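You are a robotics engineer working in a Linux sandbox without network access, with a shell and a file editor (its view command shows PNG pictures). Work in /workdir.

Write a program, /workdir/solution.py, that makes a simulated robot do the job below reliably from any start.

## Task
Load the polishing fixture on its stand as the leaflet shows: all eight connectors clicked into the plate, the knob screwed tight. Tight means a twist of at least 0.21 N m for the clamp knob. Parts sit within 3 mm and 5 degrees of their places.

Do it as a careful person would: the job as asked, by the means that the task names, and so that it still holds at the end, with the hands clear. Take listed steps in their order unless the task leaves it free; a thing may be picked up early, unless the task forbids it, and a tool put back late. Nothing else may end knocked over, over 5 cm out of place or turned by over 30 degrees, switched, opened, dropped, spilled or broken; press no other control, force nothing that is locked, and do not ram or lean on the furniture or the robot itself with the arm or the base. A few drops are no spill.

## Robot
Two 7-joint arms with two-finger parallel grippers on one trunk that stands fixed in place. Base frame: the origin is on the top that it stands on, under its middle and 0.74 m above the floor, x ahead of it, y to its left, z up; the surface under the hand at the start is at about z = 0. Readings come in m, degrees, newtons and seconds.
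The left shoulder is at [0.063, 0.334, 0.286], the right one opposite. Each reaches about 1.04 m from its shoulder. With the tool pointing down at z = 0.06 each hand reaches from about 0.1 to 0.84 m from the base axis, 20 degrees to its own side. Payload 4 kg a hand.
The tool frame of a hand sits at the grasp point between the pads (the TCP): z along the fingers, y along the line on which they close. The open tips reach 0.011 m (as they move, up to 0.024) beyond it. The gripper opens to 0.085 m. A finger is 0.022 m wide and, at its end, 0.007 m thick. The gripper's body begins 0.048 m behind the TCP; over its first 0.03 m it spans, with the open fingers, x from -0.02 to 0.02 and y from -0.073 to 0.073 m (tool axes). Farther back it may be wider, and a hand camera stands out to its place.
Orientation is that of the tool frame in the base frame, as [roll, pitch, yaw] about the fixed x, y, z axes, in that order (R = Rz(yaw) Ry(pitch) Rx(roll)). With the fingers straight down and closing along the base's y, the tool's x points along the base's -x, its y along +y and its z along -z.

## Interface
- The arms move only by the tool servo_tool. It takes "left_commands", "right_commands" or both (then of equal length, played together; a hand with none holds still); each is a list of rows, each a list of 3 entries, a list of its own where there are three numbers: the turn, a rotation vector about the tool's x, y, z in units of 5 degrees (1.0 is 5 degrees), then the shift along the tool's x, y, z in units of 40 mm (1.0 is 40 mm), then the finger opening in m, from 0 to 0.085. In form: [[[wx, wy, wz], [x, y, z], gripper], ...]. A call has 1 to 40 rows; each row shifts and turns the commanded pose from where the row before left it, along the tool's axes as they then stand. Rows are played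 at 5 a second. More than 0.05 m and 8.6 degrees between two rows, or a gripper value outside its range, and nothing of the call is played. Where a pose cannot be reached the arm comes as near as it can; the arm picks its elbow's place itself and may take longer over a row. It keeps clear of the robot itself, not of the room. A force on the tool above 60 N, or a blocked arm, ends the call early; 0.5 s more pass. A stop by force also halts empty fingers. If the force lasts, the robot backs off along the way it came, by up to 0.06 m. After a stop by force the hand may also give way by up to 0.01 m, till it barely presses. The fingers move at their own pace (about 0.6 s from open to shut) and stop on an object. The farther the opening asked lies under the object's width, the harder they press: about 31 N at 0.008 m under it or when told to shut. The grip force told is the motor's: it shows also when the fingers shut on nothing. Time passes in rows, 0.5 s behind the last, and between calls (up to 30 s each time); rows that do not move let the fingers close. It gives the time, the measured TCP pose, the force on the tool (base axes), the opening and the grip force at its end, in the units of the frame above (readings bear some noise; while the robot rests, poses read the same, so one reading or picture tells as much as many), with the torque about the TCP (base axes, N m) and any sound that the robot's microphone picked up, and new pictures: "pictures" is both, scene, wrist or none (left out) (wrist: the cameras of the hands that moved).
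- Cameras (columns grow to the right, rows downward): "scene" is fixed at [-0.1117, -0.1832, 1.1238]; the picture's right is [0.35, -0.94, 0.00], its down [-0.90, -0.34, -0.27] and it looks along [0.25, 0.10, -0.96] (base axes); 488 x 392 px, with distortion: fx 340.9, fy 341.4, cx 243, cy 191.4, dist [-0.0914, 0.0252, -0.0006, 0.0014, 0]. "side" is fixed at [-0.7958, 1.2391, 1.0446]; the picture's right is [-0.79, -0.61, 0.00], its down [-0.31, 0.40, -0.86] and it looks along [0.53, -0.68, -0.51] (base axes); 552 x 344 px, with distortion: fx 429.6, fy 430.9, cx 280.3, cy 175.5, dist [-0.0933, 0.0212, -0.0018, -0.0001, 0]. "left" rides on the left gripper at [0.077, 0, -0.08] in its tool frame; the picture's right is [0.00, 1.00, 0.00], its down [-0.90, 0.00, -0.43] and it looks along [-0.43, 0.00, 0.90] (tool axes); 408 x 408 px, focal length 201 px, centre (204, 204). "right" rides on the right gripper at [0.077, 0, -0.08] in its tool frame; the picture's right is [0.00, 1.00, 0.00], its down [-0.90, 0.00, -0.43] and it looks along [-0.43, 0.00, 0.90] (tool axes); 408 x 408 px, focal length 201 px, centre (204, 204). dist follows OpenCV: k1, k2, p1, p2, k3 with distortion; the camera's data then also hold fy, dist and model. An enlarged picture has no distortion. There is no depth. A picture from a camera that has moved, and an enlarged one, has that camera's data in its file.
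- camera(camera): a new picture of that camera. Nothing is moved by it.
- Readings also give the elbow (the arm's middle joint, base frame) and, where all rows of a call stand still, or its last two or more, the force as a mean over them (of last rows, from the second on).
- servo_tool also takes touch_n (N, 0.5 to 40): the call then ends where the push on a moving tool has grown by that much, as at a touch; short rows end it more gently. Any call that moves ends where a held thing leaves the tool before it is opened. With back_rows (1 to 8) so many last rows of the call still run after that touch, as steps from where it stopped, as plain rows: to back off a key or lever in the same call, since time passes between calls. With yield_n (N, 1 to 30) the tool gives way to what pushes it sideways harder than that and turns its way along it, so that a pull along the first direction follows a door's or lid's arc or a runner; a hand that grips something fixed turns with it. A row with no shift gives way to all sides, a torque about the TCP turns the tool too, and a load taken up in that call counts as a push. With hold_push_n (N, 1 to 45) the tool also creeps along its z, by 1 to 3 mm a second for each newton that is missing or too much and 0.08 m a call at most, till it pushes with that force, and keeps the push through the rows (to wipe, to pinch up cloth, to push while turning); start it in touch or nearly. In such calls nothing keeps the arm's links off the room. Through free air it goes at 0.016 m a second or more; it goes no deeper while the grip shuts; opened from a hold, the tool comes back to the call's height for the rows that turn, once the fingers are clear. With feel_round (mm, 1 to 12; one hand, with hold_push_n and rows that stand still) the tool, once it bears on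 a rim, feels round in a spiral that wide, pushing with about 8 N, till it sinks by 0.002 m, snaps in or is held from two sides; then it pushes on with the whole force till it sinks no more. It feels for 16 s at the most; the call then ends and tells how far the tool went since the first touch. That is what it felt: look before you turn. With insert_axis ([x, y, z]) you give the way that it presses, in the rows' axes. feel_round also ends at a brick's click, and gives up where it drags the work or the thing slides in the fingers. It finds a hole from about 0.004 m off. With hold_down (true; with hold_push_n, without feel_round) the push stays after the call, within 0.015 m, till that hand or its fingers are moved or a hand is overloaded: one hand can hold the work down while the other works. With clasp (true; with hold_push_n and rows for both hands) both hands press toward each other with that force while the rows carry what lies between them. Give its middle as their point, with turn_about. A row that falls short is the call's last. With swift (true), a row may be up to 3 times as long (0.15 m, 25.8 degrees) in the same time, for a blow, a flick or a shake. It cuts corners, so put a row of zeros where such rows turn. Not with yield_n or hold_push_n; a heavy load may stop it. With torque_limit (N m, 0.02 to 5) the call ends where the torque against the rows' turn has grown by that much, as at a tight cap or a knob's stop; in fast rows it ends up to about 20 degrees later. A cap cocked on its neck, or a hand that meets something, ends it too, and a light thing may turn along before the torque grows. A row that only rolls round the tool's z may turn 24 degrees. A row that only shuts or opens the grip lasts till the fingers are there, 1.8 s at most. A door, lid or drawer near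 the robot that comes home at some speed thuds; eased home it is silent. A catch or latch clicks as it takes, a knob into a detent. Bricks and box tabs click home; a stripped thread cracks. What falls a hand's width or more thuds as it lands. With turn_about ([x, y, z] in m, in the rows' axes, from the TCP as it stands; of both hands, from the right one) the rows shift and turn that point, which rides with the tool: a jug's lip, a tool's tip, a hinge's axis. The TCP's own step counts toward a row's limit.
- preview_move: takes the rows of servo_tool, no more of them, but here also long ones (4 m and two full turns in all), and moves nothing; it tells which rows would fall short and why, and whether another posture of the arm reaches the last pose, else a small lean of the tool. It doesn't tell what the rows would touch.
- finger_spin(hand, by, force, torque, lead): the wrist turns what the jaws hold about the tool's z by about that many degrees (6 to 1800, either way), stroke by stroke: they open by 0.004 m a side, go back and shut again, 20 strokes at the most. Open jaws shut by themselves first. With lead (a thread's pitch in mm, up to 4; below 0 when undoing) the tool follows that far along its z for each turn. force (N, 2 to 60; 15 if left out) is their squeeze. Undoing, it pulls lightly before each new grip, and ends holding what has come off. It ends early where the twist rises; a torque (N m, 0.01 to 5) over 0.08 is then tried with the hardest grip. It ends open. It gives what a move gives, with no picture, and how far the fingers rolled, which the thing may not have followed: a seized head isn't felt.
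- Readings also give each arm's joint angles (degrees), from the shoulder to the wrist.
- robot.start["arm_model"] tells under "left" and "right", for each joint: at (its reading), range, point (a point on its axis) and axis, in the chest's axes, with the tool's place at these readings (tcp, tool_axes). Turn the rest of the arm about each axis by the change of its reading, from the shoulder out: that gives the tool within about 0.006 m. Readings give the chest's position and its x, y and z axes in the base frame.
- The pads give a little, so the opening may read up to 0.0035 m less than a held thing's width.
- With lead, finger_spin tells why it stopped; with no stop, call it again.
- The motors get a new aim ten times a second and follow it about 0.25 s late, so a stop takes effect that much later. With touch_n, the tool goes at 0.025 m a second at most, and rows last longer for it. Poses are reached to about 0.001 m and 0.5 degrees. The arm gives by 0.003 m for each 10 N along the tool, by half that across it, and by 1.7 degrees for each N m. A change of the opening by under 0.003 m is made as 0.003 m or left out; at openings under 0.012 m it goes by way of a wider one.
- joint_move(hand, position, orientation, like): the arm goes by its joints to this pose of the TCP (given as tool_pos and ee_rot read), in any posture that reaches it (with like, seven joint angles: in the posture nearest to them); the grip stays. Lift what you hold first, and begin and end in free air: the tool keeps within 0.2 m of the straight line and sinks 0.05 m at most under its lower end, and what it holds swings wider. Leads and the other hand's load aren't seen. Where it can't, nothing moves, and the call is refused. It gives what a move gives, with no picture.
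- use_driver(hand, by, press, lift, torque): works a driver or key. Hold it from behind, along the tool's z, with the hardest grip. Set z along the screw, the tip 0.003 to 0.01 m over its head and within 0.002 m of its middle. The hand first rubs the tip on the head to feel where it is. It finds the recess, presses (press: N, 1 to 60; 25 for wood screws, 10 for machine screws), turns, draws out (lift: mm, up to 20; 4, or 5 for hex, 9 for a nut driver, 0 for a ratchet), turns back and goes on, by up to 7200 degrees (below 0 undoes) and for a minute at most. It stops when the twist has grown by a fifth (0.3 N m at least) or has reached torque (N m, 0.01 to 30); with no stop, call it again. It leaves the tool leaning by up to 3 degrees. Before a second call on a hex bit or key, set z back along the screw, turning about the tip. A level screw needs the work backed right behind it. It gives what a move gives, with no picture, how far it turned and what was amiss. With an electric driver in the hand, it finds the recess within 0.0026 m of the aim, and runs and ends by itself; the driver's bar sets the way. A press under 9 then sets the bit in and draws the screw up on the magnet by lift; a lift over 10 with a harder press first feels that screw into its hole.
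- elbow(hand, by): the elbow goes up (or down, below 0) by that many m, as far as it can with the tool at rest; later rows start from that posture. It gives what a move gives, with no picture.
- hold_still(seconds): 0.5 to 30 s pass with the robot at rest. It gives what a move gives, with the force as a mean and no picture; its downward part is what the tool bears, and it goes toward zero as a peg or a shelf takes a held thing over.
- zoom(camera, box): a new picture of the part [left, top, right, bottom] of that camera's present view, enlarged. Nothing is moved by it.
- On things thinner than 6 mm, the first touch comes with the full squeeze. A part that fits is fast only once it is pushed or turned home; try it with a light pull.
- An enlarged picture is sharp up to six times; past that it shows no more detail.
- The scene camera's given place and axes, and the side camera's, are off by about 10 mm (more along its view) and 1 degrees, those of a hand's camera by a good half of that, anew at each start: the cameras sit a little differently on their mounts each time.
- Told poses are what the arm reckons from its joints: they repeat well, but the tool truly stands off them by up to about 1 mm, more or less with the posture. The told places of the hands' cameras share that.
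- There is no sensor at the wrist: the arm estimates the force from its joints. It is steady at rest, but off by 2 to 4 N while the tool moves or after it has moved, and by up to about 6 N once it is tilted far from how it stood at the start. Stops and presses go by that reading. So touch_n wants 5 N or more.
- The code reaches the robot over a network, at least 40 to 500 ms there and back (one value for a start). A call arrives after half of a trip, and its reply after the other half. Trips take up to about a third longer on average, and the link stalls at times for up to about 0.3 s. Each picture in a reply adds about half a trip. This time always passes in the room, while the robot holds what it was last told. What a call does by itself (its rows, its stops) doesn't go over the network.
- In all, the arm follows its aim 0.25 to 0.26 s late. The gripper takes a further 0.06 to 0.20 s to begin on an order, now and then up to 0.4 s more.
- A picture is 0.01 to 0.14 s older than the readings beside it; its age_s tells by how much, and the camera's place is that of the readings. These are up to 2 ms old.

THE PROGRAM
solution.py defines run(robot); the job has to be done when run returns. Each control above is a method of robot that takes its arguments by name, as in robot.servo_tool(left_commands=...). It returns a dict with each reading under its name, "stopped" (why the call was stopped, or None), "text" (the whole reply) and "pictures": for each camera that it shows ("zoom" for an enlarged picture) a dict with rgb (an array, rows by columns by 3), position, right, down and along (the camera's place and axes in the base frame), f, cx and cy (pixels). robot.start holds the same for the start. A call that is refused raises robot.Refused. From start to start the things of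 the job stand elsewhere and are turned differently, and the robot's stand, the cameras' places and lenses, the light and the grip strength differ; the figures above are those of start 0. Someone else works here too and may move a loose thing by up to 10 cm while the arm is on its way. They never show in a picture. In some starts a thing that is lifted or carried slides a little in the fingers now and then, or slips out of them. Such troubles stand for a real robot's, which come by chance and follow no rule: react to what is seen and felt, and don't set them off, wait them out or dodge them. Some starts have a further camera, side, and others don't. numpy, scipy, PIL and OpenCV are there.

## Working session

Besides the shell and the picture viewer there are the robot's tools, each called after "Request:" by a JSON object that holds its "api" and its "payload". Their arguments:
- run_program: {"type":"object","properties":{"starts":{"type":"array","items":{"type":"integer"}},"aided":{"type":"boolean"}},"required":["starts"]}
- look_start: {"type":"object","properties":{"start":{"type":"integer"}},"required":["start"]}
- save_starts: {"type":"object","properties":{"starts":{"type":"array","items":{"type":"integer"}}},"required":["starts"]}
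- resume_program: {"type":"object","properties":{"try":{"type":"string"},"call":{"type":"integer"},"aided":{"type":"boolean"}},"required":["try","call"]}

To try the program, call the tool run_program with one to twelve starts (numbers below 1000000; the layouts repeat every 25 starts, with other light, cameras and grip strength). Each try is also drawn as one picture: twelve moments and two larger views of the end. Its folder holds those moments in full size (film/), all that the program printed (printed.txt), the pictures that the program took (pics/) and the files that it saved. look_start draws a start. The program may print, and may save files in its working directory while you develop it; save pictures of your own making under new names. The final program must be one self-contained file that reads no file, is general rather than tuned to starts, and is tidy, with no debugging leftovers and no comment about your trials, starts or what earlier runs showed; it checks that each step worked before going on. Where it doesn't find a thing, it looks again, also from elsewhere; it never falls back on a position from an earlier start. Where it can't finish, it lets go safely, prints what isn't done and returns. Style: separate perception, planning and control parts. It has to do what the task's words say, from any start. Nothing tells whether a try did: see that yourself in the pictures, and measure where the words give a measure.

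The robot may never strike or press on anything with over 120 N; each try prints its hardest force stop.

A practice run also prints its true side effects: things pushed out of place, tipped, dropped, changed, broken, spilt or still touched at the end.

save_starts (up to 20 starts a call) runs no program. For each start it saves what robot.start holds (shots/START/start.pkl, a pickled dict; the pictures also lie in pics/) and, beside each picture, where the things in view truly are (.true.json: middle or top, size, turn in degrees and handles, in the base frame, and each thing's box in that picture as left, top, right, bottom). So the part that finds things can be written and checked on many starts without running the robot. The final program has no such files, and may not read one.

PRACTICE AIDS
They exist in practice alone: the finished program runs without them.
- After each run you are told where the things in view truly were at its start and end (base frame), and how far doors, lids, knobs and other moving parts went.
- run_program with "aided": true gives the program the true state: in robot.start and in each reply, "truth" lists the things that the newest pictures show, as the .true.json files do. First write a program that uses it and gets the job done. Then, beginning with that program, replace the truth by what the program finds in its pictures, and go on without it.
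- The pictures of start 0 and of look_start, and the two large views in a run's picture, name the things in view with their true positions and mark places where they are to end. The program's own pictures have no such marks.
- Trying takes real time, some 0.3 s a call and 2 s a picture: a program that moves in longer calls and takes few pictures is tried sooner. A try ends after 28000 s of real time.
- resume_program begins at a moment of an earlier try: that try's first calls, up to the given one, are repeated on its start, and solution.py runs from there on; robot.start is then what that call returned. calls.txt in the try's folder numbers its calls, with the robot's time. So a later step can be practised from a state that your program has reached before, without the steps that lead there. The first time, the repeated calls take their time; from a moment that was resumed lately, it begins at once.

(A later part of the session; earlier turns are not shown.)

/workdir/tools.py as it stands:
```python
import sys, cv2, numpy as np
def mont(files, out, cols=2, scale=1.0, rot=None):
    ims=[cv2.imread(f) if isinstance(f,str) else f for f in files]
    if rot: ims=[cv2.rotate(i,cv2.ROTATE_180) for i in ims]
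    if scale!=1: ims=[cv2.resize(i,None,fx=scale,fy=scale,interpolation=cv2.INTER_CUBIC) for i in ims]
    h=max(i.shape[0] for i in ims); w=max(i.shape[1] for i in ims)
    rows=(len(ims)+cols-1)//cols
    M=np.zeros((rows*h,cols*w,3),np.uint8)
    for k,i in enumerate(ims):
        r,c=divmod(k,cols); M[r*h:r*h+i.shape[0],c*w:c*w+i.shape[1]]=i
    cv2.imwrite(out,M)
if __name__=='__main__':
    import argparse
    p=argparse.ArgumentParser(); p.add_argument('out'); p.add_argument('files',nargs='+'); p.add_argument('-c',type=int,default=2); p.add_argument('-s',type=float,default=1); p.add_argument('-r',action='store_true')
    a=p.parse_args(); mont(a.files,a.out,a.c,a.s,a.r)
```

```bash
cd /workdir && python3 lv.py 016_start6 66 69 70 79 -c 4 -s 1 -g 0.6 && cp v/a.png v/b.png && python3 lv.py 016_start2 54 55 56 91 -c 4 -s 1 -g 0.6 && python3 tools.py v/c.png v/b.png v/a.png -c 1 -s 1; cat lv.py
```

```text
# view logged pictures: python3 lv.py run n n n ... [-c cols] [-s scale] [-n (no overlay)]
from dev import *
G=globals(); load('a','b','c','d','d2','e','f','g')
CAMERA_MOUNT = frame((0.077, 0.0, -0.0796), np.array([[0, -0.90254, -0.43061], [1, 0, 0], [0, -0.43061, 0.90254]]))
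KINDS={k.name:k for k in (STAND,HOLDER,PLATE,GUIDE,LARGE_RING,SMALL_RING,KNOB,CONNECTOR,LEAFLET)}
_C={}
def log(run):
    if run not in _C: _C[run]=pickle.load(open(f'/workdir/runs/{run}/log.pkl','rb'))
    return _C[run]
def view_of(e):
    pic=dict(e['pic'],rgb=cv2.imdecode(np.frombuffer(e['jpg'],np.uint8),1)[...,::-1])
    if 'pose' in e: return View(pic,e['pose'],e['tool'],e['gap'])
    if e['mount'] is None: return View(pic,e['drift']@told_pose(pic))
    T=told_pose(pic)@inverse(CAMERA_MOUNT); return View(pic,T@e['mount'],T,e['gap'])
def picture(e,overlay=True,scale=1.0,gamma=1.0):
    v=view_of(e); im=cv2.resize((255*(np.clip(v.image[...,::-1],0,255)/255)**gamma).astype(np.uint8),None,fx=scale,fy=scale,interpolation=cv2.INTER_CUBIC)
    if overlay:
        for tag,name,pin,pout,s in e['fits']:
            k=KINDS[name]; o=KNOB_CAP_OUTLINE if k is KNOB and tag=='held' else k.outline or connector_outline(v,pout)
            im=draw(G,v,o,pout,scale=scale,im=im)
    cv2.putText(im,str(e['n']),(4,16),0,.55,(0,255,255),2)
    return im
if __name__=='__main__':
    a=sys.argv[1:]; opt=lambda k,d:(float(a.pop(a.index(k)+1)),a.remove(k))[0] if k in a else d
    c=int(opt('-c',3)); s=opt('-s',1.0); gm=opt('-g',1.0); ov='-n' not in a; a=[x for x in a if x!='-n']
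    L=log(a[0]); mont([picture(L[int(n)-1],ov,s,gm) for n in a[1:]],'v/a.png',c,1)
```

View /workdir/v/c.png

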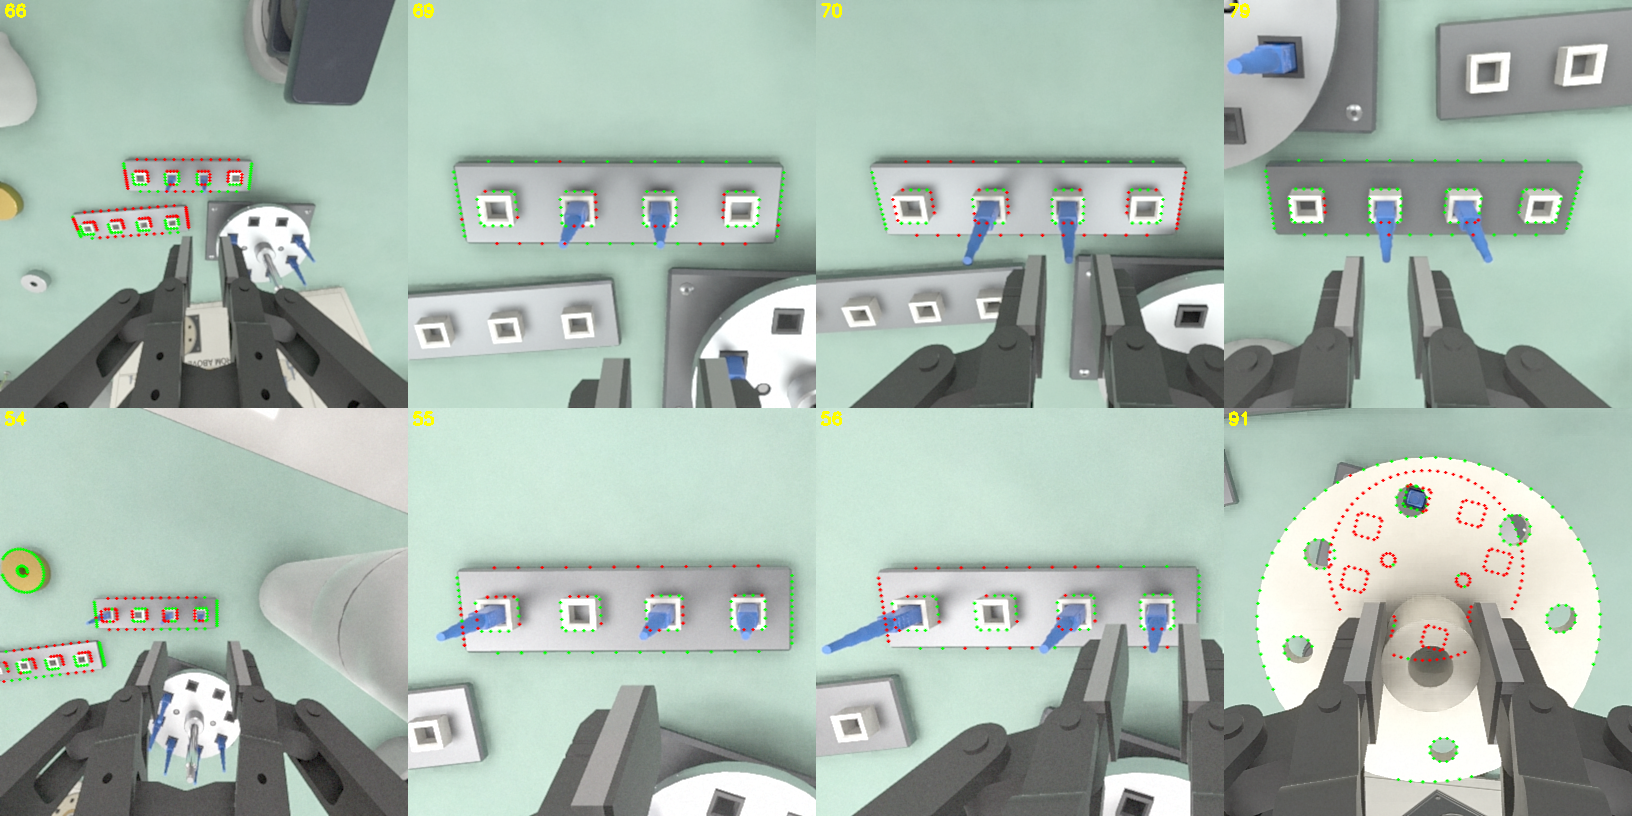

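```bash
cd /workdir && wc -l src/*.py debug.py && cat build.sh && cat src/a_geom.py src/b_view.py
```

```text
  121 src/a_geom.py
  201 src/b_view.py
  130 src/c_parts.py
  106 src/d2_conn.py
  122 src/d_search.py
   42 src/e_world.py
  257 src/f_arm.py
  302 src/g_plan.py
  160 src/h_control.py
  391 src/i_job.py
   59 debug.py
 1891 total
#!/bin/bash
cd /workdir; cat src/a_*.py src/b_*.py src/c_*.py src/d_*.py src/d2_*.py src/e_*.py src/f_*.py src/g_*.py src/h_*.py src/i_*.py > final.py
if [ "$1" = final ]; then cp final.py solution.py; else cat final.py debug.py $@ > solution.py; fi
python3 -m pyflakes final.py 2>/dev/null; python3 -c "import final" && wc -l final.py
"""Load the polishing fixture: plate, eight connectors, boot guide, two ring weights, clamp knob.

The file has four parts. Perception turns pictures into poses of parts, planning turns poses into
grasps and paths, control drives the arms, and the job runs the steps of the leaflet and checks each.
Lengths are in metres and angles in degrees, unless a name or a docstring says millimetres.
"""
import copy
import itertools
from dataclasses import dataclass, field, replace

import cv2
import numpy as np
from scipy import ndimage
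from scipy.optimize import linear_sum_assignment
from scipy.spatial.transform import Rotation

cv2.setNumThreads(1)

MM = 1e-3
UP = np.array([0.0, 0.0, 1.0])
WIDEST = 0.085


# ======================================================================================================
# Geometry
# ======================================================================================================

def frame(position=(0, 0, 0), turn=None):
    pose = np.eye(4)
    pose[:3, 3] = position
    if turn is not None:
        pose[:3, :3] = turn
    return pose


def turning(vector):
    """The matrix of a rotation vector in degrees."""
    return cv2.Rodrigues(np.radians(np.asarray(vector, float)))[0]


def rotations(axis, angles):
    cross = np.cross(np.eye(3), axis)
    angles = np.radians(angles)[..., None, None]
    return np.eye(3) + np.sin(angles) * cross + (1 - np.cos(angles)) * (cross @ cross)


def turn_vector(turn):
    return Rotation.from_matrix(turn).as_rotvec(degrees=True)


def upright(x, y, z=0.0, yaw=0.0):
    return frame((x, y, z), turning((0, 0, yaw)))


def inverse(pose):
    return frame(-pose[:3, :3].T @ pose[:3, 3], pose[:3, :3].T)


def apply(pose, points):
    return np.asarray(points) @ pose[:3, :3].T + pose[:3, 3]


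def shifted(pose, by):
    return frame(pose[:3, 3] + by, pose[:3, :3])


def yaw_of(pose):
    return np.degrees(np.arctan2(pose[1, 0], pose[0, 0]))


def lean_of(pose):
    return np.degrees(np.arccos(np.clip(pose[2, 2], -1, 1)))


def heading(angle):
    return np.array([np.cos(np.radians(angle)), np.sin(np.radians(angle)), 0.0])


def unit(vectors):
    return vectors / np.maximum(np.linalg.norm(vectors, axis=-1, keepdims=True), 1e-12)


def apart(one, other):
    """The level distance between two poses."""
    return np.hypot(*(one[:2, 3] - other[:2, 3]))


def pointing_down(yaw, tilt=0.0):
    """Tool axes with the camera side towards yaw; a positive tilt raises the camera side."""
    return turning((0, 0, yaw)) @ np.diag([1.0, -1.0, -1.0]) @ turning((0, tilt, 0))


def box(x, y, z):
    """The two corners of a box whose ranges are given in millimetres."""
    return np.sort(np.array([x, y, z], float), axis=1).T * MM


def box_corners(low, high):
    return np.array(list(itertools.product(*zip(low, high))))


def ring_points(radius, height, count=16):
    return np.array([radius * heading(angle) + height * UP for angle in np.arange(count) * 360 / count])


def finger_reach(gap):
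    """How far the fingertips stand beyond the TCP."""
    return np.sqrt(57.15 ** 2 - (gap / 2 / MM - 5.6) ** 2) * MM - 32.35 * MM


def finger_boxes(gap):
    """The fingers, their links and the palm as boxes in the tool frame."""
    half, tip, shut = gap / 2 / MM, finger_reach(gap) / MM, 1 - gap / WIDEST
    spans = [(11, (half, half + 7), (tip - 12, tip)), (11, (half, half + 14), (tip - 42, tip - 11)),
             (20, (0, 20), (-80, -48)), (20, (0, 40), (-80, -62))]
    for width, start, end in ((19.5, (half + 8.3, tip - 45.5), (13.2, -77)),
                              (14, (half + 25.7, tip - 51), (62 - 7 * shut, -87 + 24 * shut))):
        joints = np.linspace(start, end, 4)
        for ends in zip(joints, joints[1:]):
            spans.append((width, *zip(np.min(ends, axis=0) - 6.5, np.max(ends, axis=0) + 6.5)))
    return np.array([box((-width, width), side * np.array(y), z) for width, y, z in spans for side in (-1, 1)])


# ======================================================================================================
# Perception
# ======================================================================================================

SIGHT_LINE = frame((0.077, 0.0, -0.08), turning((0, -25.5, 0)))


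def told_pose(picture):
    axes = np.stack([picture["right"], picture["down"], picture["along"]], axis=1)
    return frame(picture["position"], Rotation.from_matrix(axes).as_matrix())


class View:
    """A picture and the pose of its camera; a hand's picture also knows the tool's pose and the fingers' gap."""

    def __init__(self, picture, pose, tool=None, gap=None):
        self.image = picture["rgb"].astype(np.float32)
        self.pose, self.tool, self.gap = pose, tool, gap
        self.focal = np.array([picture["f"], picture.get("fy", picture["f"])])
        self.centre = np.array([picture["cx"], picture["cy"]]) - 0.5
        self.distortion = picture.get("dist")
        self.size = np.array(self.image.shape[1::-1])
        self.free = np.ones(self.image.shape[:2], np.uint8)
        if gap is not None:
            for low, high in finger_boxes(gap):
                self.hide(apply(self.tool, box_corners(low - MM, high + MM)))

    @property
    def eye(self):
        return self.pose[:3, 3]

    def hide(self, points):
        """Leave out what lies behind a convex body."""
        pixels = np.clip(self.project(points), -1e4, 1e4)
        cv2.fillConvexPoly(self.free, cv2.convexHull(np.round(pixels).astype(np.int32)), 0)

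    def project(self, points):
        local = (points - self.eye) @ self.pose[:3, :3]
        flat = local[..., :2] / np.maximum(local[..., 2:], 1e-4)
        if self.distortion is not None:
            k1, k2, p1, p2, k3 = self.distortion
            x, y = np.moveaxis(np.clip(flat, -2, 2), -1, 0)
            r2 = x * x + y * y
            scale = 1 + r2 * (k1 + r2 * (k2 + r2 * k3))
            flat = np.stack([x * scale + 2 * p1 * x * y + p2 * (r2 + 2 * x * x),
                             y * scale + 2 * p2 * x * y + p1 * (r2 + 2 * y * y)], axis=-1)
        return flat * self.focal + self.centre

    def shows(self, pixels, border=2):
        inside = np.clip(pixels, border, self.size - 1 - border)
        column, row = np.moveaxis(inside.astype(int), -1, 0)
        return np.all(inside == pixels, axis=-1) & (self.free[row, column] > 0)

    def brightness(self):
        return np.log(self.image.mean(axis=2) + 15)

    def is_blue(self):
        image = cv2.GaussianBlur(self.image, None, 0.8)
        return (image @ np.float32([-0.5, -0.5, 1]) > 0.11 * (image.sum(axis=2) + 30)).astype(np.float32)

    def pixels_per_mm(self, point):
        return self.focal[0] * MM / max((point - self.eye) @ self.pose[:3, 2], 0.01)


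def sample(image, pixels):
    return cv2.remap(image, pixels.astype(np.float32), None, cv2.INTER_LINEAR, borderMode=cv2.BORDER_REPLICATE)


class Outline:
    """Sample points on the edges of a part, in its own frame.

    Each has a tangent and an outward normal. Its contrast is 1 where the picture is brighter outside
    the edge, -1 where it is darker and 0 where either can be. Its facing is 1 if the edge shows only
    while its normal faces the camera, -1 if only while it faces away, and 0 if it always shows.
    """

    def __init__(self, *pieces):
        self.rows = np.vstack(pieces)
        self.points = self.rows[:, 0:3] * MM
        self.tangents, self.normals = self.rows[:, 3:6], self.rows[:, 6:9]
        self.contrast, self.facing = self.rows[:, 9], self.rows[:, 10]


def edge_rows(points, tangents, normals, contrast, facing):
    ones = np.ones((len(points), 1))
    return np.hstack([points, ones * tangents, ones * normals, ones * contrast, ones * facing])


def line_edge(start, end, normal, count, contrast=0, facing=0):
    """Samples on a straight edge given in millimetres."""
    return edge_rows(np.linspace(start, end, count), unit(np.subtract(end, start, dtype=float)), normal, contrast, facing)


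def circle_edge(centre, radius, count, contrast=0, facing=0):
    """Samples on a level circle given in millimetres."""
    normals = np.array([heading(angle) for angle in np.arange(count) * 360 / count])
    return edge_rows(np.add(centre, radius * normals), np.cross(UP, normals), normals, contrast, facing)


def polygon_edge(centre, sides, count, contrast=0, facing=0):
    """Samples on a level polygon; each side is (direction, distance, half length) in millimetres."""
    rows = []
    for direction, distance, half in sides:
        normal, along = heading(direction), heading(direction + 90) * half * 0.8
        middle = np.add(centre, normal * distance)
        rows.append(line_edge(middle - along, middle + along, normal, count, contrast, facing))
    return np.vstack(rows)


def rectangle_edge(centre, length, width, count, contrast=0, facing=0):
    sides = [(0, length / 2, width / 2), (90, width / 2, length / 2), (180, length / 2, width / 2), (270, width / 2, length / 2)]
    return polygon_edge(centre, sides, count, contrast, facing)


def block_edge(centre, length, width, height, count, contrast):
    """The silhouette of a block: its foot on the near sides, its top on the far ones."""
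    return np.vstack([rectangle_edge(centre, length, width, count, contrast, 1),
                      rectangle_edge(np.add(centre, height * UP), length, width, count, contrast, -1)])


PROFILE_STEP = 0.5
SLOPE_KERNEL = (lambda s: (s * np.exp(-s * s / 1.3) / np.sum(s * s * np.exp(-s * s / 1.3)))[None])(np.arange(-5, 6) * PROFILE_STEP)
FAINTEST_EDGE = 2.0


def find_edges(view, outline, pose, window):
    """Look across each visible sample for an edge.

    Gives the samples' indices, the normals in the picture, the pixels found and whether one was found.
    """
    points, turn = apply(pose, outline.points), pose[:3, :3].T
    normals = outline.normals @ turn
    pixels = view.project(points)
    visible = view.shows(pixels) & (outline.facing * np.sum((view.eye - points) * normals, axis=1) >= 0)
    index = np.flatnonzero(visible)
    if not len(index):
        return index, np.zeros((0, 2)), np.zeros((0, 2)), np.zeros(0, bool)
    points, pixels = points[index], pixels[index]
    along = unit(view.project(points + 1e-4 * outline.tangents[index] @ turn) - pixels)
    across = along[:, ::-1] * (1, -1)
    across *= np.where(np.sum(across * (view.project(points + 1e-4 * normals[index]) - pixels), axis=1) < 0, -1, 1)[:, None]
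    reach = int(window / PROFILE_STEP) + 6
    offsets = np.arange(-reach, reach + 1) * PROFILE_STEP
    line = pixels[:, None] + across[:, None] * offsets[:, None]
    profile = sum(sample(view.image, line + side * along[:, None]) for side in (-1.2, 0, 1.2)) / 3
    slope = cv2.filter2D(profile, -1, SLOPE_KERNEL)[:, 5:-5]
    strength = np.sqrt(np.mean(slope ** 2, axis=2))
    left, middle, right, offsets = strength[:, :-2], strength[:, 1:-1], strength[:, 2:], offsets[6:-6]
    peak = (middle >= left) & (middle > right) & (middle > FAINTEST_EDGE)
    peak &= outline.contrast[index, None] * slope[:, 1:-1].sum(axis=2) >= 0
    merit = peak * np.sqrt(middle) * np.exp(-0.5 * (offsets / window) ** 2)
    best = np.arange(len(index)), merit.argmax(axis=1)
    nudge = 0.5 * (left[best] - right[best]) / np.minimum(left[best] - 2 * middle[best] + right[best], -1e-6)
    found = pixels + across * (offsets[best[1]] + PROFILE_STEP * np.clip(nudge, -1, 1))[:, None]
    return index, across, found, peak[best]


@dataclass
class Fit:
    """A fitted pose, the share of the visible samples that lie on an edge, and the share that is visible."""
    pose: np.ndarray
    score: float
    seen: float


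def fit_outline(views, outline, pose, spread, windows, axes=None, tolerance=0.8):
    """Move an outline onto the edges in the views.

    spread tells how far the pose may be off along (mm) and about (degrees) the given axes, the base's
    by default. windows are the pixels searched to either side, round by round.
    """
    axes = np.eye(3) if axes is None else axes
    spread = np.maximum(spread, 1e-4)
    change = np.zeros(6)

    def moved(by):
        return frame(pose[:3, 3] + axes @ by[:3] * MM, turning(axes @ by[3:]) @ pose[:3, :3])

    def misses(by):
        at = moved(by)
        return np.concatenate([np.sum((view.project(apply(at, outline.points[index])) - found) * across, axis=1)
                               for view, (index, across, found, _) in zip(views, edges)])

    for window in windows:
        edges = [find_edges(view, outline, moved(change), window) for view in views]
        found_any = np.concatenate([edge[3] for edge in edges])
        if found_any.sum() < 5:
            return Fit(moved(change), 0.0, 0.0)
        miss = misses(change)
        jacobian = np.stack([(misses(change + 0.01 * step) - miss) / 0.01 for step in np.eye(6)], axis=1)
        step = np.zeros(6)
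        for scale in window * np.array([1.0, 0.5, 0.3, 0.2, 0.15, 0.15]):
            weight = found_any / (1 + ((miss + jacobian @ step) / scale) ** 2) ** 2 / max(scale, 0.6) ** 2
            normal = (jacobian.T * weight) @ jacobian + np.diag(spread ** -2.0)
            step = -np.linalg.solve(normal, (jacobian.T * weight) @ miss + change / spread ** 2)
        change += step
    on_edge = found_any & (np.abs(misses(change)) < tolerance)
    expected = len(views) * np.sum(np.where(outline.facing == 0, 1.0, 0.5))
    return Fit(moved(change), float(on_edge.mean()), len(on_edge) / expected)
```

```bash
cd /workdir && cat src/c_parts.py src/d_search.py src/d2_conn.py
```

```text
SOCKET_SPOTS = np.array([48 * heading(22.5 + 45 * k) for k in range(8)])
SLOT_SPOTS = np.array([(42 * (k - 1.5), 0, 0) for k in range(4)])


def slab_edge(length, width, height, chamfer, count, contrast):
    return block_edge((0, 0, chamfer), length, width, height - 2 * chamfer, count, contrast)


def pedestal_edge(height, distance):
    return polygon_edge((0, 0, height), [(11.25 + 22.5 * k, distance, 7.2) for k in range(16)], 2, -1)


def ring_outline(radius):
    return Outline(circle_edge((0, 0, 13.8), radius - 0.1, 48), circle_edge((0, 0, 14), 6.7, 20, 1, -1),
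                   circle_edge((0, 0, 14), 6.7, 20, 0, 1))


STAND_OUTLINE = Outline(slab_edge(160, 110, 8, 2, 18, 1), pedestal_edge(30, 36.3), pedestal_edge(29, 37.3))
PLATE_OUTLINE = Outline(circle_edge((0, 0, 10), 64.92, 80, 0, -1), circle_edge((0, 0, 10), 64.92, 40, 0, 1),
                        *[block_edge(spot + 10 * UP, 15.22, 14.2, 3, 4, 1) for spot in SOCKET_SPOTS],
                        *[circle_edge((side * 26, 0, 10), 4.58, 12) for side in (-1, 1)])
GUIDE_OUTLINE = Outline(circle_edge((0, 0, 4), 62, 80, 0, -1), circle_edge((0, 0, 0), 62, 80, 0, 1),
                        *[circle_edge(spot + 4 * UP, 5.25, 12, 1) for spot in SOCKET_SPOTS])
HOLDER_OUTLINE = Outline(slab_edge(170, 44, 8, 1.5, 12, 0),
                         *[block_edge(spot + 8 * UP, 16.78, 15.8, 9, 4, -1) for spot in SLOT_SPOTS])
KNOB_OUTLINE = Outline(circle_edge((0, 0, 14), 15.5, 60, 1, -1), circle_edge((0, 0, 6), 15.85, 60, 1, 1))
KNOB_CAP_OUTLINE = Outline(circle_edge((0, 0, 17.4), 12.3, 40), circle_edge((0, 0, 16.2), 13.52, 40), circle_edge((0, 0, 6), 15.85, 30, 1, 1))


def open_fingers_outline(gap):
    """The edges of both open fingertips that the hand's own camera sees, in the tool frame."""
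    half = gap / 2 / MM
    pieces = []
    for side in (-1, 1):
        def at(x, out, z):
            return x, side * (half + out), z
        pieces += [line_edge(at(-10.73, 0, -24), at(-10.73, 0, 4), (-1, 0, 0), 20, 1),
                   line_edge(at(-5.5, 0, 11.32), at(5.5, 0, 11.32), (0, 0, 1), 10, 1),
                   line_edge(at(11.24, 1.53, -24.5), at(11.24, 1.5, 3), (0, side, 0), 20, 1),
                   line_edge(at(11.24, 6.57, -24.5), at(11.24, 6.53, -3), (0, side, 0), 16, -1),
                   line_edge(at(11.24, 2, -26), at(11.24, 5.5, -26), (0, 0, 1), 8),
                   line_edge(at(9.7, 1.5, 10), at(9.7, 5.5, 10), (0, 0, 1), 8),
                   line_edge(at(6.5, 14.17, -22), at(6.5, 14.15, -12), (0, side, 0), 8, 1)]
    return Outline(*pieces)


def edge_support(view, channel, outline, poses, reach):
    """For each pose, how well a channel of the picture changes across the outline, reach pixels to either side."""
    grey = cv2.GaussianBlur(channel, None, reach / 2)
    turns = poses[:, :3, :3].transpose(0, 2, 1)
    points, normals = outline.points @ turns + poses[:, None, :3, 3], outline.normals @ turns
    pixels = view.project(points)
    across = unit(view.project(points + 1e-4 * outline.tangents @ turns) - pixels)[..., ::-1] * (1, -1)
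    across *= np.sign(np.sum(across * (view.project(points + 1e-4 * normals) - pixels), axis=-1, keepdims=True)) * reach
    step = sample(grey, pixels + across) - sample(grey, pixels - across)
    step = np.where(outline.contrast == 0, np.abs(step), outline.contrast * step)
    visible = view.shows(pixels) & (outline.facing * np.sum((view.eye - points) * normals, axis=-1) >= 0)
    return np.mean(np.tanh(step / 0.3) * visible, axis=1)


def find_mount(views):
    """Where the camera truly sits on the hand, from enlarged views of the open fingers."""
    outline, tool = open_fingers_outline(views[0].gap), views[0].tool
    for view in views:
        view.free[:] = 1
    steps = np.arange(-8, 9) * 1.5 * MM
    shifts = np.array(list(itertools.product(steps, steps, steps))) @ views[0].pose[:3, :3].T
    poses = np.array([shifted(tool, shift) for shift in shifts])
    support = sum(edge_support(view, view.brightness(), outline, poses, 5) for view in views)
    fits = [fit_outline(views, outline, poses[k], (5, 5, 5, 0.7, 0.7, 0.7), (8, 6, 4, 3, 2, 2), tool[:3, :3])
            for k in np.argsort(-support)[:3]]
    best = max(fits, key=lambda fit: fit.score)
    return inverse(best.pose) @ views[0].pose, best.score


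def board_outline():
    foot, top, side = np.array(LEAFLET_FOOT), np.array(LEAFLET_TOP), np.array([210.0, 0, 0])
    up = unit(top - foot)
    return Outline(line_edge(foot - 0.95 * side, foot + 0.95 * side, -up, 30), line_edge(top - 0.95 * side, top + 0.95 * side, up, 20),
                   *[line_edge(foot + sign * side + 10 * up, top + sign * side - 10 * up, (sign, 0, 0), 20) for sign in (-1, 1)])


LEAFLET_FOOT, LEAFLET_TOP = (0, -96.5, 2), (0, 54.5, 265)


@dataclass(frozen=True, eq=False)
class Kind:
    """What a kind of part looks like.

    size is its length, width and height in mm, and it repeats after period degrees. A round part's
    profile lists radii and heights that enclose it. Its edges stray from its outline by rough mm.
    """
    name: str
    size: tuple
    period: float
    outline: Outline
    profile: tuple = ()
    rough: float = 0.3

    @property
    def is_round(self):
        return bool(self.profile)

    @property
    def radius(self):
        return (self.size[0] if self.is_round else np.hypot(*self.size[:2])) / 2 * MM

    def covers(self, point):
        """Whether a point, given in the part's frame, lies over its footprint."""
        return np.hypot(*point[:2]) < self.radius if self.is_round else np.all(np.abs(point[:2]) < np.multiply(self.size[:2], MM / 2))

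    def hull(self, grow=0.0):
        """Points that enclose the part, with grow mm to spare."""
        if self.is_round:
            return np.vstack([ring_points(radius + grow, height) for radius, height in self.profile]) * MM
        length, width, height = np.add(self.size, (2 * grow, 2 * grow, grow))
        return box_corners((-length / 2, -width / 2, -grow), (length / 2, width / 2, height)) * MM


STAND = Kind("stand", (160, 110, 40), 180, STAND_OUTLINE)
HOLDER = Kind("connector holder", (170, 44, 17), 180, HOLDER_OUTLINE)
PLATE = Kind("polishing plate", (130, 130, 95), 180, PLATE_OUTLINE, ((65, 0), (65, 13), (6, 95)))
GUIDE = Kind("boot guide", (124, 124, 28.5), 45, GUIDE_OUTLINE, ((62, 0), (62, 4), (15, 28.5)))
LARGE_RING = Kind("large ring weight", (56, 56, 14), 0, ring_outline(28), ((28, 0), (28, 14)))
SMALL_RING = Kind("small ring weight", (42, 42, 14), 0, ring_outline(21), ((21, 0), (21, 14)))
KNOB = Kind("clamp knob", (32, 32, 18), 0, KNOB_OUTLINE, ((16, 0), (16, 18)), 0.5)
CONNECTOR = Kind("connector", (9, 8, 55), 180, None)
LEAFLET = Kind("leaflet", (420, 193, 265), 360, board_outline())


def mat_share(view):
    """For each pixel, how much it looks like the bench mat: the greenest wide surface in the picture."""
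    image = cv2.GaussianBlur(view.image, None, 0.7)
    light = image.sum(axis=2) + 1
    tint = image / light[..., None]
    green = (tint @ (-0.6, 1, -0.4)) * (view.free > 0) * (light > 150)
    seeds = green >= np.percentile(green, 90)
    off = np.linalg.norm(tint - np.median(tint[seeds], axis=0), axis=2)
    return np.clip((0.04 - off) / 0.015, 0, 1).astype(np.float32) * (light > 0.42 * np.median(light[seeds]))


class TableMap:
    """A view laid flat on the table: 1 where something lies, -1 on the bare mat, 0 where it isn't shown."""

    def __init__(self, view, centre, reach, cell=2.5 * MM, height=8 * MM):
        steps = np.arange(-reach, reach, cell)
        self.cell, self.slack = cell, (1.5 + 1.2 / view.pixels_per_mm(np.append(centre[:2], 0))) * MM
        self.points = np.stack(np.broadcast_arrays(centre[0] + steps, centre[1] + steps[:, None], height), axis=-1)
        pixels = view.project(self.points)
        self.filled = ((1 - 2 * sample(mat_share(view), pixels)) * view.shows(pixels)).astype(np.float32)

    def stencil(self, length, width, is_round, yaw, band=12 * MM):
        half = int((np.hypot(length, width) / 2 + self.slack + band) / self.cell) + 1
        y, x = np.mgrid[-half:half + 1, -half:half + 1] * self.cell
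        along, across, _ = np.moveaxis(np.stack([x, y, 0 * x], axis=-1) @ turning((0, 0, yaw)), -1, 0)
        out = np.hypot(x, y) - length / 2 if is_round else np.maximum(np.abs(along) - length / 2, np.abs(across) - width / 2)
        inside = np.clip(-out / self.slack, 0, 1) * (out > -band)
        around = np.clip(out / self.slack - 0.3, 0, 1) * (out < self.slack + band)
        return ((inside / inside.sum() - around / around.sum()) / 2).astype(np.float32)

    def guesses(self, kind, count=3, least=0.6):
        """The poses at which the kind's footprint stands out best against the mat."""
        yaws = [0] if kind.is_round else np.arange(0, 180, 6)
        length, width = np.array(kind.size[:2]) * MM
        match = np.array([cv2.filter2D(self.filled, -1, self.stencil(length, width, kind.is_round, yaw),
                                       borderType=cv2.BORDER_CONSTANT) for yaw in yaws])
        best, poses = match.max(axis=0), []
        while len(poses) < count and best.max() > least:
            row, column = np.unravel_index(best.argmax(), best.shape)
            poses.append(upright(*self.points[row, column, :2], 0, yaws[match[:, row, column].argmax()]))
            best[np.linalg.norm(self.points - self.points[row, column], axis=-1) < max(0.7 * width, 0.04)] = 0
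        return poses


def fit_on_table(view, kind, pose, any_yaw=False):
    """Fit a part that stands upright within a few millimetres of the pose."""
    scale = view.pixels_per_mm(pose[:3, 3])
    starts = [pose]
    if any_yaw and kind.is_round and kind.period:
        shifts = list(itertools.product((-2 * MM, 0, 2 * MM), repeat=2))
        poses = np.array([pose @ upright(x, y, 0, yaw) for yaw in np.arange(0, 45, 3) for x, y in shifts])
        best = poses[edge_support(view, view.brightness(), kind.outline, poses, max(1.5, 2 * scale)).argmax()]
        starts = [best @ upright(0, 0, 0, yaw) for yaw in np.arange(0, kind.period, 45)]
    windows = np.maximum(np.array([5, 3, 1.5, 0.8, 0.5]) * scale, 2)
    spread = (4, 4, 0.7 * (kind.radius > 0.02), 0, 0, 4 if kind.period else 0)
    outline = kind.outline or connector_outline(view, pose)
    fits = [fit_outline([view], outline, start, spread, windows, tolerance=max(0.6, kind.rough * scale)) for start in starts]
    return max(fits, key=lambda fit: fit.score)


def guess_leaflet(view):
    """The pose at which the board's foot and sides stand out best against the mat, facing the robot's side."""
    rows = LEAFLET.outline.rows
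    sparse = Outline(rows[(rows[:, 2] < 150)][::2])
    sparse.contrast[:] = 1
    mat = mat_share(view) * 0.4
    spots = np.array(list(itertools.product(np.arange(0.1, 0.9, 0.02), np.arange(-0.6, 0.6, 0.02), [0])))
    found = []
    for yaw in np.arange(-170, -10, 4):
        poses = np.tile(upright(0, 0, 0, yaw), (len(spots), 1, 1))
        poses[:, :3, 3] = spots
        support = edge_support(view, mat, sparse, poses, 16 * view.pixels_per_mm(np.array([0.4, 0, 0])))
        found.append((support.max(), poses[support.argmax()]))
    return [pose for _, pose in sorted(found, key=lambda pair: -pair[0])[:4]]


def fit_leaflet(views, pose, off):
    scale = min(view.pixels_per_mm(pose[:3, 3]) for view in views)
    windows = np.maximum(off * scale * np.array([1, 0.6, 0.35, 0.2, 0.1, 0.05]), 2)
    return fit_outline(views, LEAFLET.outline, pose, (off, off, off / 3, 0, 0, off / 8), windows, tolerance=1.2)


def mat_corners(view):
    """The corners of the part of the mat that the view shows, counter-clockwise."""
    table = TableMap(view, (0.3, 0), 1.1, 5 * MM, 0.0)
    bare = cv2.morphologyEx((table.filled < -0.8).astype(np.uint8), cv2.MORPH_OPEN, np.ones((4, 4)))
    count, labels, stats, _ = cv2.connectedComponentsWithStats(bare)
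    wide = [k for k in range(1, count) if stats[k, cv2.CC_STAT_AREA] * table.cell ** 2 > 0.006]
    hull = cv2.convexHull(table.points[np.isin(labels, wide)][:, :2].astype(np.float32))
    return cv2.approxPolyDP(hull, 0.012, True)[:, 0].astype(float)


def bench_frame(stand, leaflet):
    """The stand's frame, which is square with the bench, turned so that y points to the leaflet's side."""
    return stand @ upright(0, 0, 0, 0 if stand[:3, 1] @ leaflet[:3, 1] > 0 else 180)


def find_partition(corners, bench, leaflet):
    """The frame of the partition, which stands behind both the mat and the leaflet; y points through it."""
    feet = apply(leaflet, [(-0.21, 0.1, 0), (0.21, 0.1, 0)])[:, :2]
    return bench @ upright(0, np.max((np.vstack([corners, feet]) - bench[:2, 3]) @ bench[:2, 1]))


def placed_outline(kind, pose):
    rows = kind.outline.rows.copy()
    rows[:, 0:3] = apply(pose, kind.outline.points) / MM
    rows[:, 3:6], rows[:, 6:9] = kind.outline.tangents @ pose[:3, :3].T, kind.outline.normals @ pose[:3, :3].T
    return rows


def find_drift(view, landmarks):
    """The move that takes a fixed camera from its told place to the one from which it sees the (kind, pose) landmarks."""
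    eye = frame(view.eye)
    outline = Outline(*[placed_outline(kind, inverse(eye) @ pose) for kind, pose in landmarks])
    coarse = Outline(outline.rows[::3])
    steps = np.arange(-12, 13) * 4 * MM
    poses = np.array([shifted(eye, (x, y, 0)) for x in steps for y in steps])
    start = poses[edge_support(view, view.brightness(), coarse, poses, 2).argmax()]
    fit = fit_outline([view], outline, start, (10, 10, 15, 0.6, 0.6, 0.8), (5, 4, 3, 2, 2))
    return eye @ inverse(fit.pose), fit.score


CONNECTOR_BODY = np.vstack([box_corners((-2.6, -2.1, 0), (2.6, 2.1, 1)), box_corners((-3.8, -3.3, 24), (3.8, 3.3, 25)),
                            box_corners((-4.5, -3.5, 1.9), (4.5, 3.5, 24.3)), box_corners((-4, -4, 1.9), (4, 4, 24.3))])
CONNECTOR_BOOT = np.vstack([ring_points(4.0, 26), ring_points(3.9, 34), ring_points(1.8, 55)])


def connector_outline(view, pose):
    """The silhouette of a connector's body and boot tip as this view sees it."""
    eye = apply(inverse(pose), view.eye) / MM

    def pixels(points):
        return view.project(apply(pose, points * MM)).astype(np.float32)

    rows = []
    for piece, other in ((CONNECTOR_BODY, CONNECTOR_BOOT), (CONNECTOR_BOOT, CONNECTOR_BODY)):
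        corners, cover = piece[cv2.convexHull(pixels(piece), returnPoints=False)[:, 0]], cv2.convexHull(pixels(other))
        for start, end in zip(corners, np.roll(corners, 1, axis=0)):
            count = round(np.linalg.norm(end - start) / (1.8 if abs(end[2] - start[2]) > 5 else 0.7))
            if count and (piece is CONNECTOR_BODY or start[2] == end[2] == 55):
                normal, inset = unit(np.cross(end - start, eye - start)), (end - start) / count / 2
                edge = line_edge(start + inset, end - inset, normal * np.sign(normal @ (start - piece.mean(axis=0))), count)
                rows += [row for row, pixel in zip(edge, pixels(edge[:, :3])) if cv2.pointPolygonTest(cover, tuple(map(float, pixel)), True) < -2]
    return Outline(*rows)


def shows_connector(view, pose):
    """Whether the view is blue all along a connector at this pose; None if it can't see there."""
    pixels = view.project(apply(pose, np.outer(np.linspace(14, 42, 15), UP) * MM))
    pixels = pixels[view.shows(pixels)]
    return bool(sample(view.is_blue(), pixels[None]).mean() > 0.7) if len(pixels) > 5 else None


def slid_poses(tool, pose, step):
    """The poses of a held part after it has slid sideways and down (mm) and swung between the pads, and those three amounts."""
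    pads = frame(apply(tool, (0, 0, 0.018)), np.column_stack([np.cross(UP, tool[:3, 1]), tool[:3, 1], -UP]))
    ranges = np.arange(-6, 6.1, step), np.arange(-8, 16.1, step), np.arange(-10, 10.1, step) * 3
    slides = np.stack(np.meshgrid(*ranges), axis=-1).reshape(-1, 3)
    moves = np.tile(np.eye(4), (len(slides), 1, 1))
    moves[:, :3, :3], moves[:, [0, 2], 3] = rotations(np.eye(3)[1], slides[:, 2]), slides[:, :2] * MM
    return pads @ moves @ np.linalg.inv(pads) @ pose, slides


def fit_between_pads(view, outline, pose, reach, twist, has_slid):
    """One view hardly tells a part's depth, so its height and its swing are kept unless it has slid."""
    scale = view.pixels_per_mm(pose[:3, 3])
    windows = np.maximum(np.array([reach, 0.6 * reach, 0.7, 0.4, 0.3]) * scale, 2)
    axes = np.column_stack([unit(np.cross(UP, view.tool[:3, 1])), view.tool[:3, 1], UP])
    return fit_outline([view], outline, pose, (1.5, 0.8, 1.5 * has_slid, 1.0, 3 * has_slid, twist), windows, axes, max(0.7, 0.2 * scale))


def connector_support(view, poses):
    """For each pose, how well the blue between the fingers begins and ends where that connector would."""
    eye, step = apply(inverse(view.tool), view.eye), 0.05
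    bearings = np.arange(15, 75, step)
    pixels = view.project(apply(view.tool, np.outer(eye[2] + eye[0] / np.tan(np.radians(bearings)), UP)))[None]
    blue = sample(view.is_blue(), pixels)[0]
    slope = ndimage.gaussian_filter1d(np.log(sample(view.image, pixels)[0] + 15), 2, axis=0, order=1)
    edge = np.tanh(np.linalg.norm(slope, axis=1) / 0.06)
    edge = 0.3 * edge + 0.7 * ndimage.maximum_filter1d(edge, 15)
    local = inverse(view.tool) @ poses
    corners = np.vstack([CONNECTOR_BODY, CONNECTOR_BOOT[::4]]) * MM
    x, z = (local[:, axis, :3] @ corners.T + local[:, axis, 3:] - eye[axis] for axis in (0, 2))
    spans = np.clip((np.degrees(np.arctan2(-x, z)) - bearings[0]) / step, 15, len(bearings) - 16).astype(int)
    first, last, total = spans.min(axis=1), spans.max(axis=1), np.cumsum(blue)
    return 4 * (total[last] - total[first]) / (last - first + 1) + edge[first] + edge[last] - 0.4 * (blue[first - 14] + blue[last + 14])


def fit_held_connector(view, pose, height_known):
    poses, slides = slid_poses(view.tool, pose, 0.5)
    steady = np.all(np.abs(slides) <= (0.5, 0, 0), axis=1)
    unlikely = 0.15 * np.linalg.norm(slides / (1.5, 6, 10), axis=1) + 0.65 * ~steady
    if height_known:
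        unlikely = np.where(np.all(np.abs(slides) <= (3, 0, 6), axis=1), 0.02 * np.linalg.norm(slides / (1, 1, 2), axis=1), np.inf)
    start = poses[np.argmax(connector_support(view, poses) - unlikely)]
    view = copy.copy(view)
    view.free = np.ones_like(view.free)
    for side in (-1, 1):
        view.hide(apply(view.tool, [(x * MM, side * (view.gap / 2 + out * MM), finger_reach(view.gap) - back * MM)
                                    for x, back in ((-11, 36), (11, 36), (11, 2), (6, -0.5), (-11, 0)) for out in (-0.7, 7)]))
    return fit_between_pads(view, connector_outline(view, start), start, 1.2, 0.5, False)


def at_height(eye, pose, height):
    """The pose moved along the line of sight, which leaves it looking the same, until it has this height."""
    sight = pose[:3, 3] - eye
    return shifted(pose, sight * (height - pose[2, 3]) / sight[2])


def has_slid(before, after):
    """Whether two measures of a held part differ by more than their scatter."""
    return np.linalg.norm(after[:3, 3] - before[:3, 3]) > 1.6 * MM or np.linalg.norm(after[:3, 2] - before[:3, 2]) > np.radians(2.8)


def fit_held(view, kind, pose, height_known=False):
    """Fit a part that was last seen at this pose in the fingers."""
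    if kind is CONNECTOR:
        return fit_held_connector(view, pose, height_known)
    outline = KNOB_CAP_OUTLINE if kind is KNOB else kind.outline
    steady, slid = (fit_between_pads(view, outline, pose, 2.5, 2, free) for free in (False, True))
    if slid.score < 0.7:
        poses = slid_poses(view.tool, pose, 2)[0]
        support = edge_support(view, view.brightness(), outline, poses, max(1.5, 1.2 * view.pixels_per_mm(pose[:3, 3])))
        others = [fit_between_pads(view, outline, poses[k], 2.5, 2, True) for k in np.argsort(-support)[:8]]
        slid = max([slid, *others], key=lambda fit: fit.score + 0.1 * (fit is slid))
    return slid if has_slid(pose, slid.pose) and (slid.score > steady.score + 0.05 or has_slid(pose, steady.pose)) else steady
```

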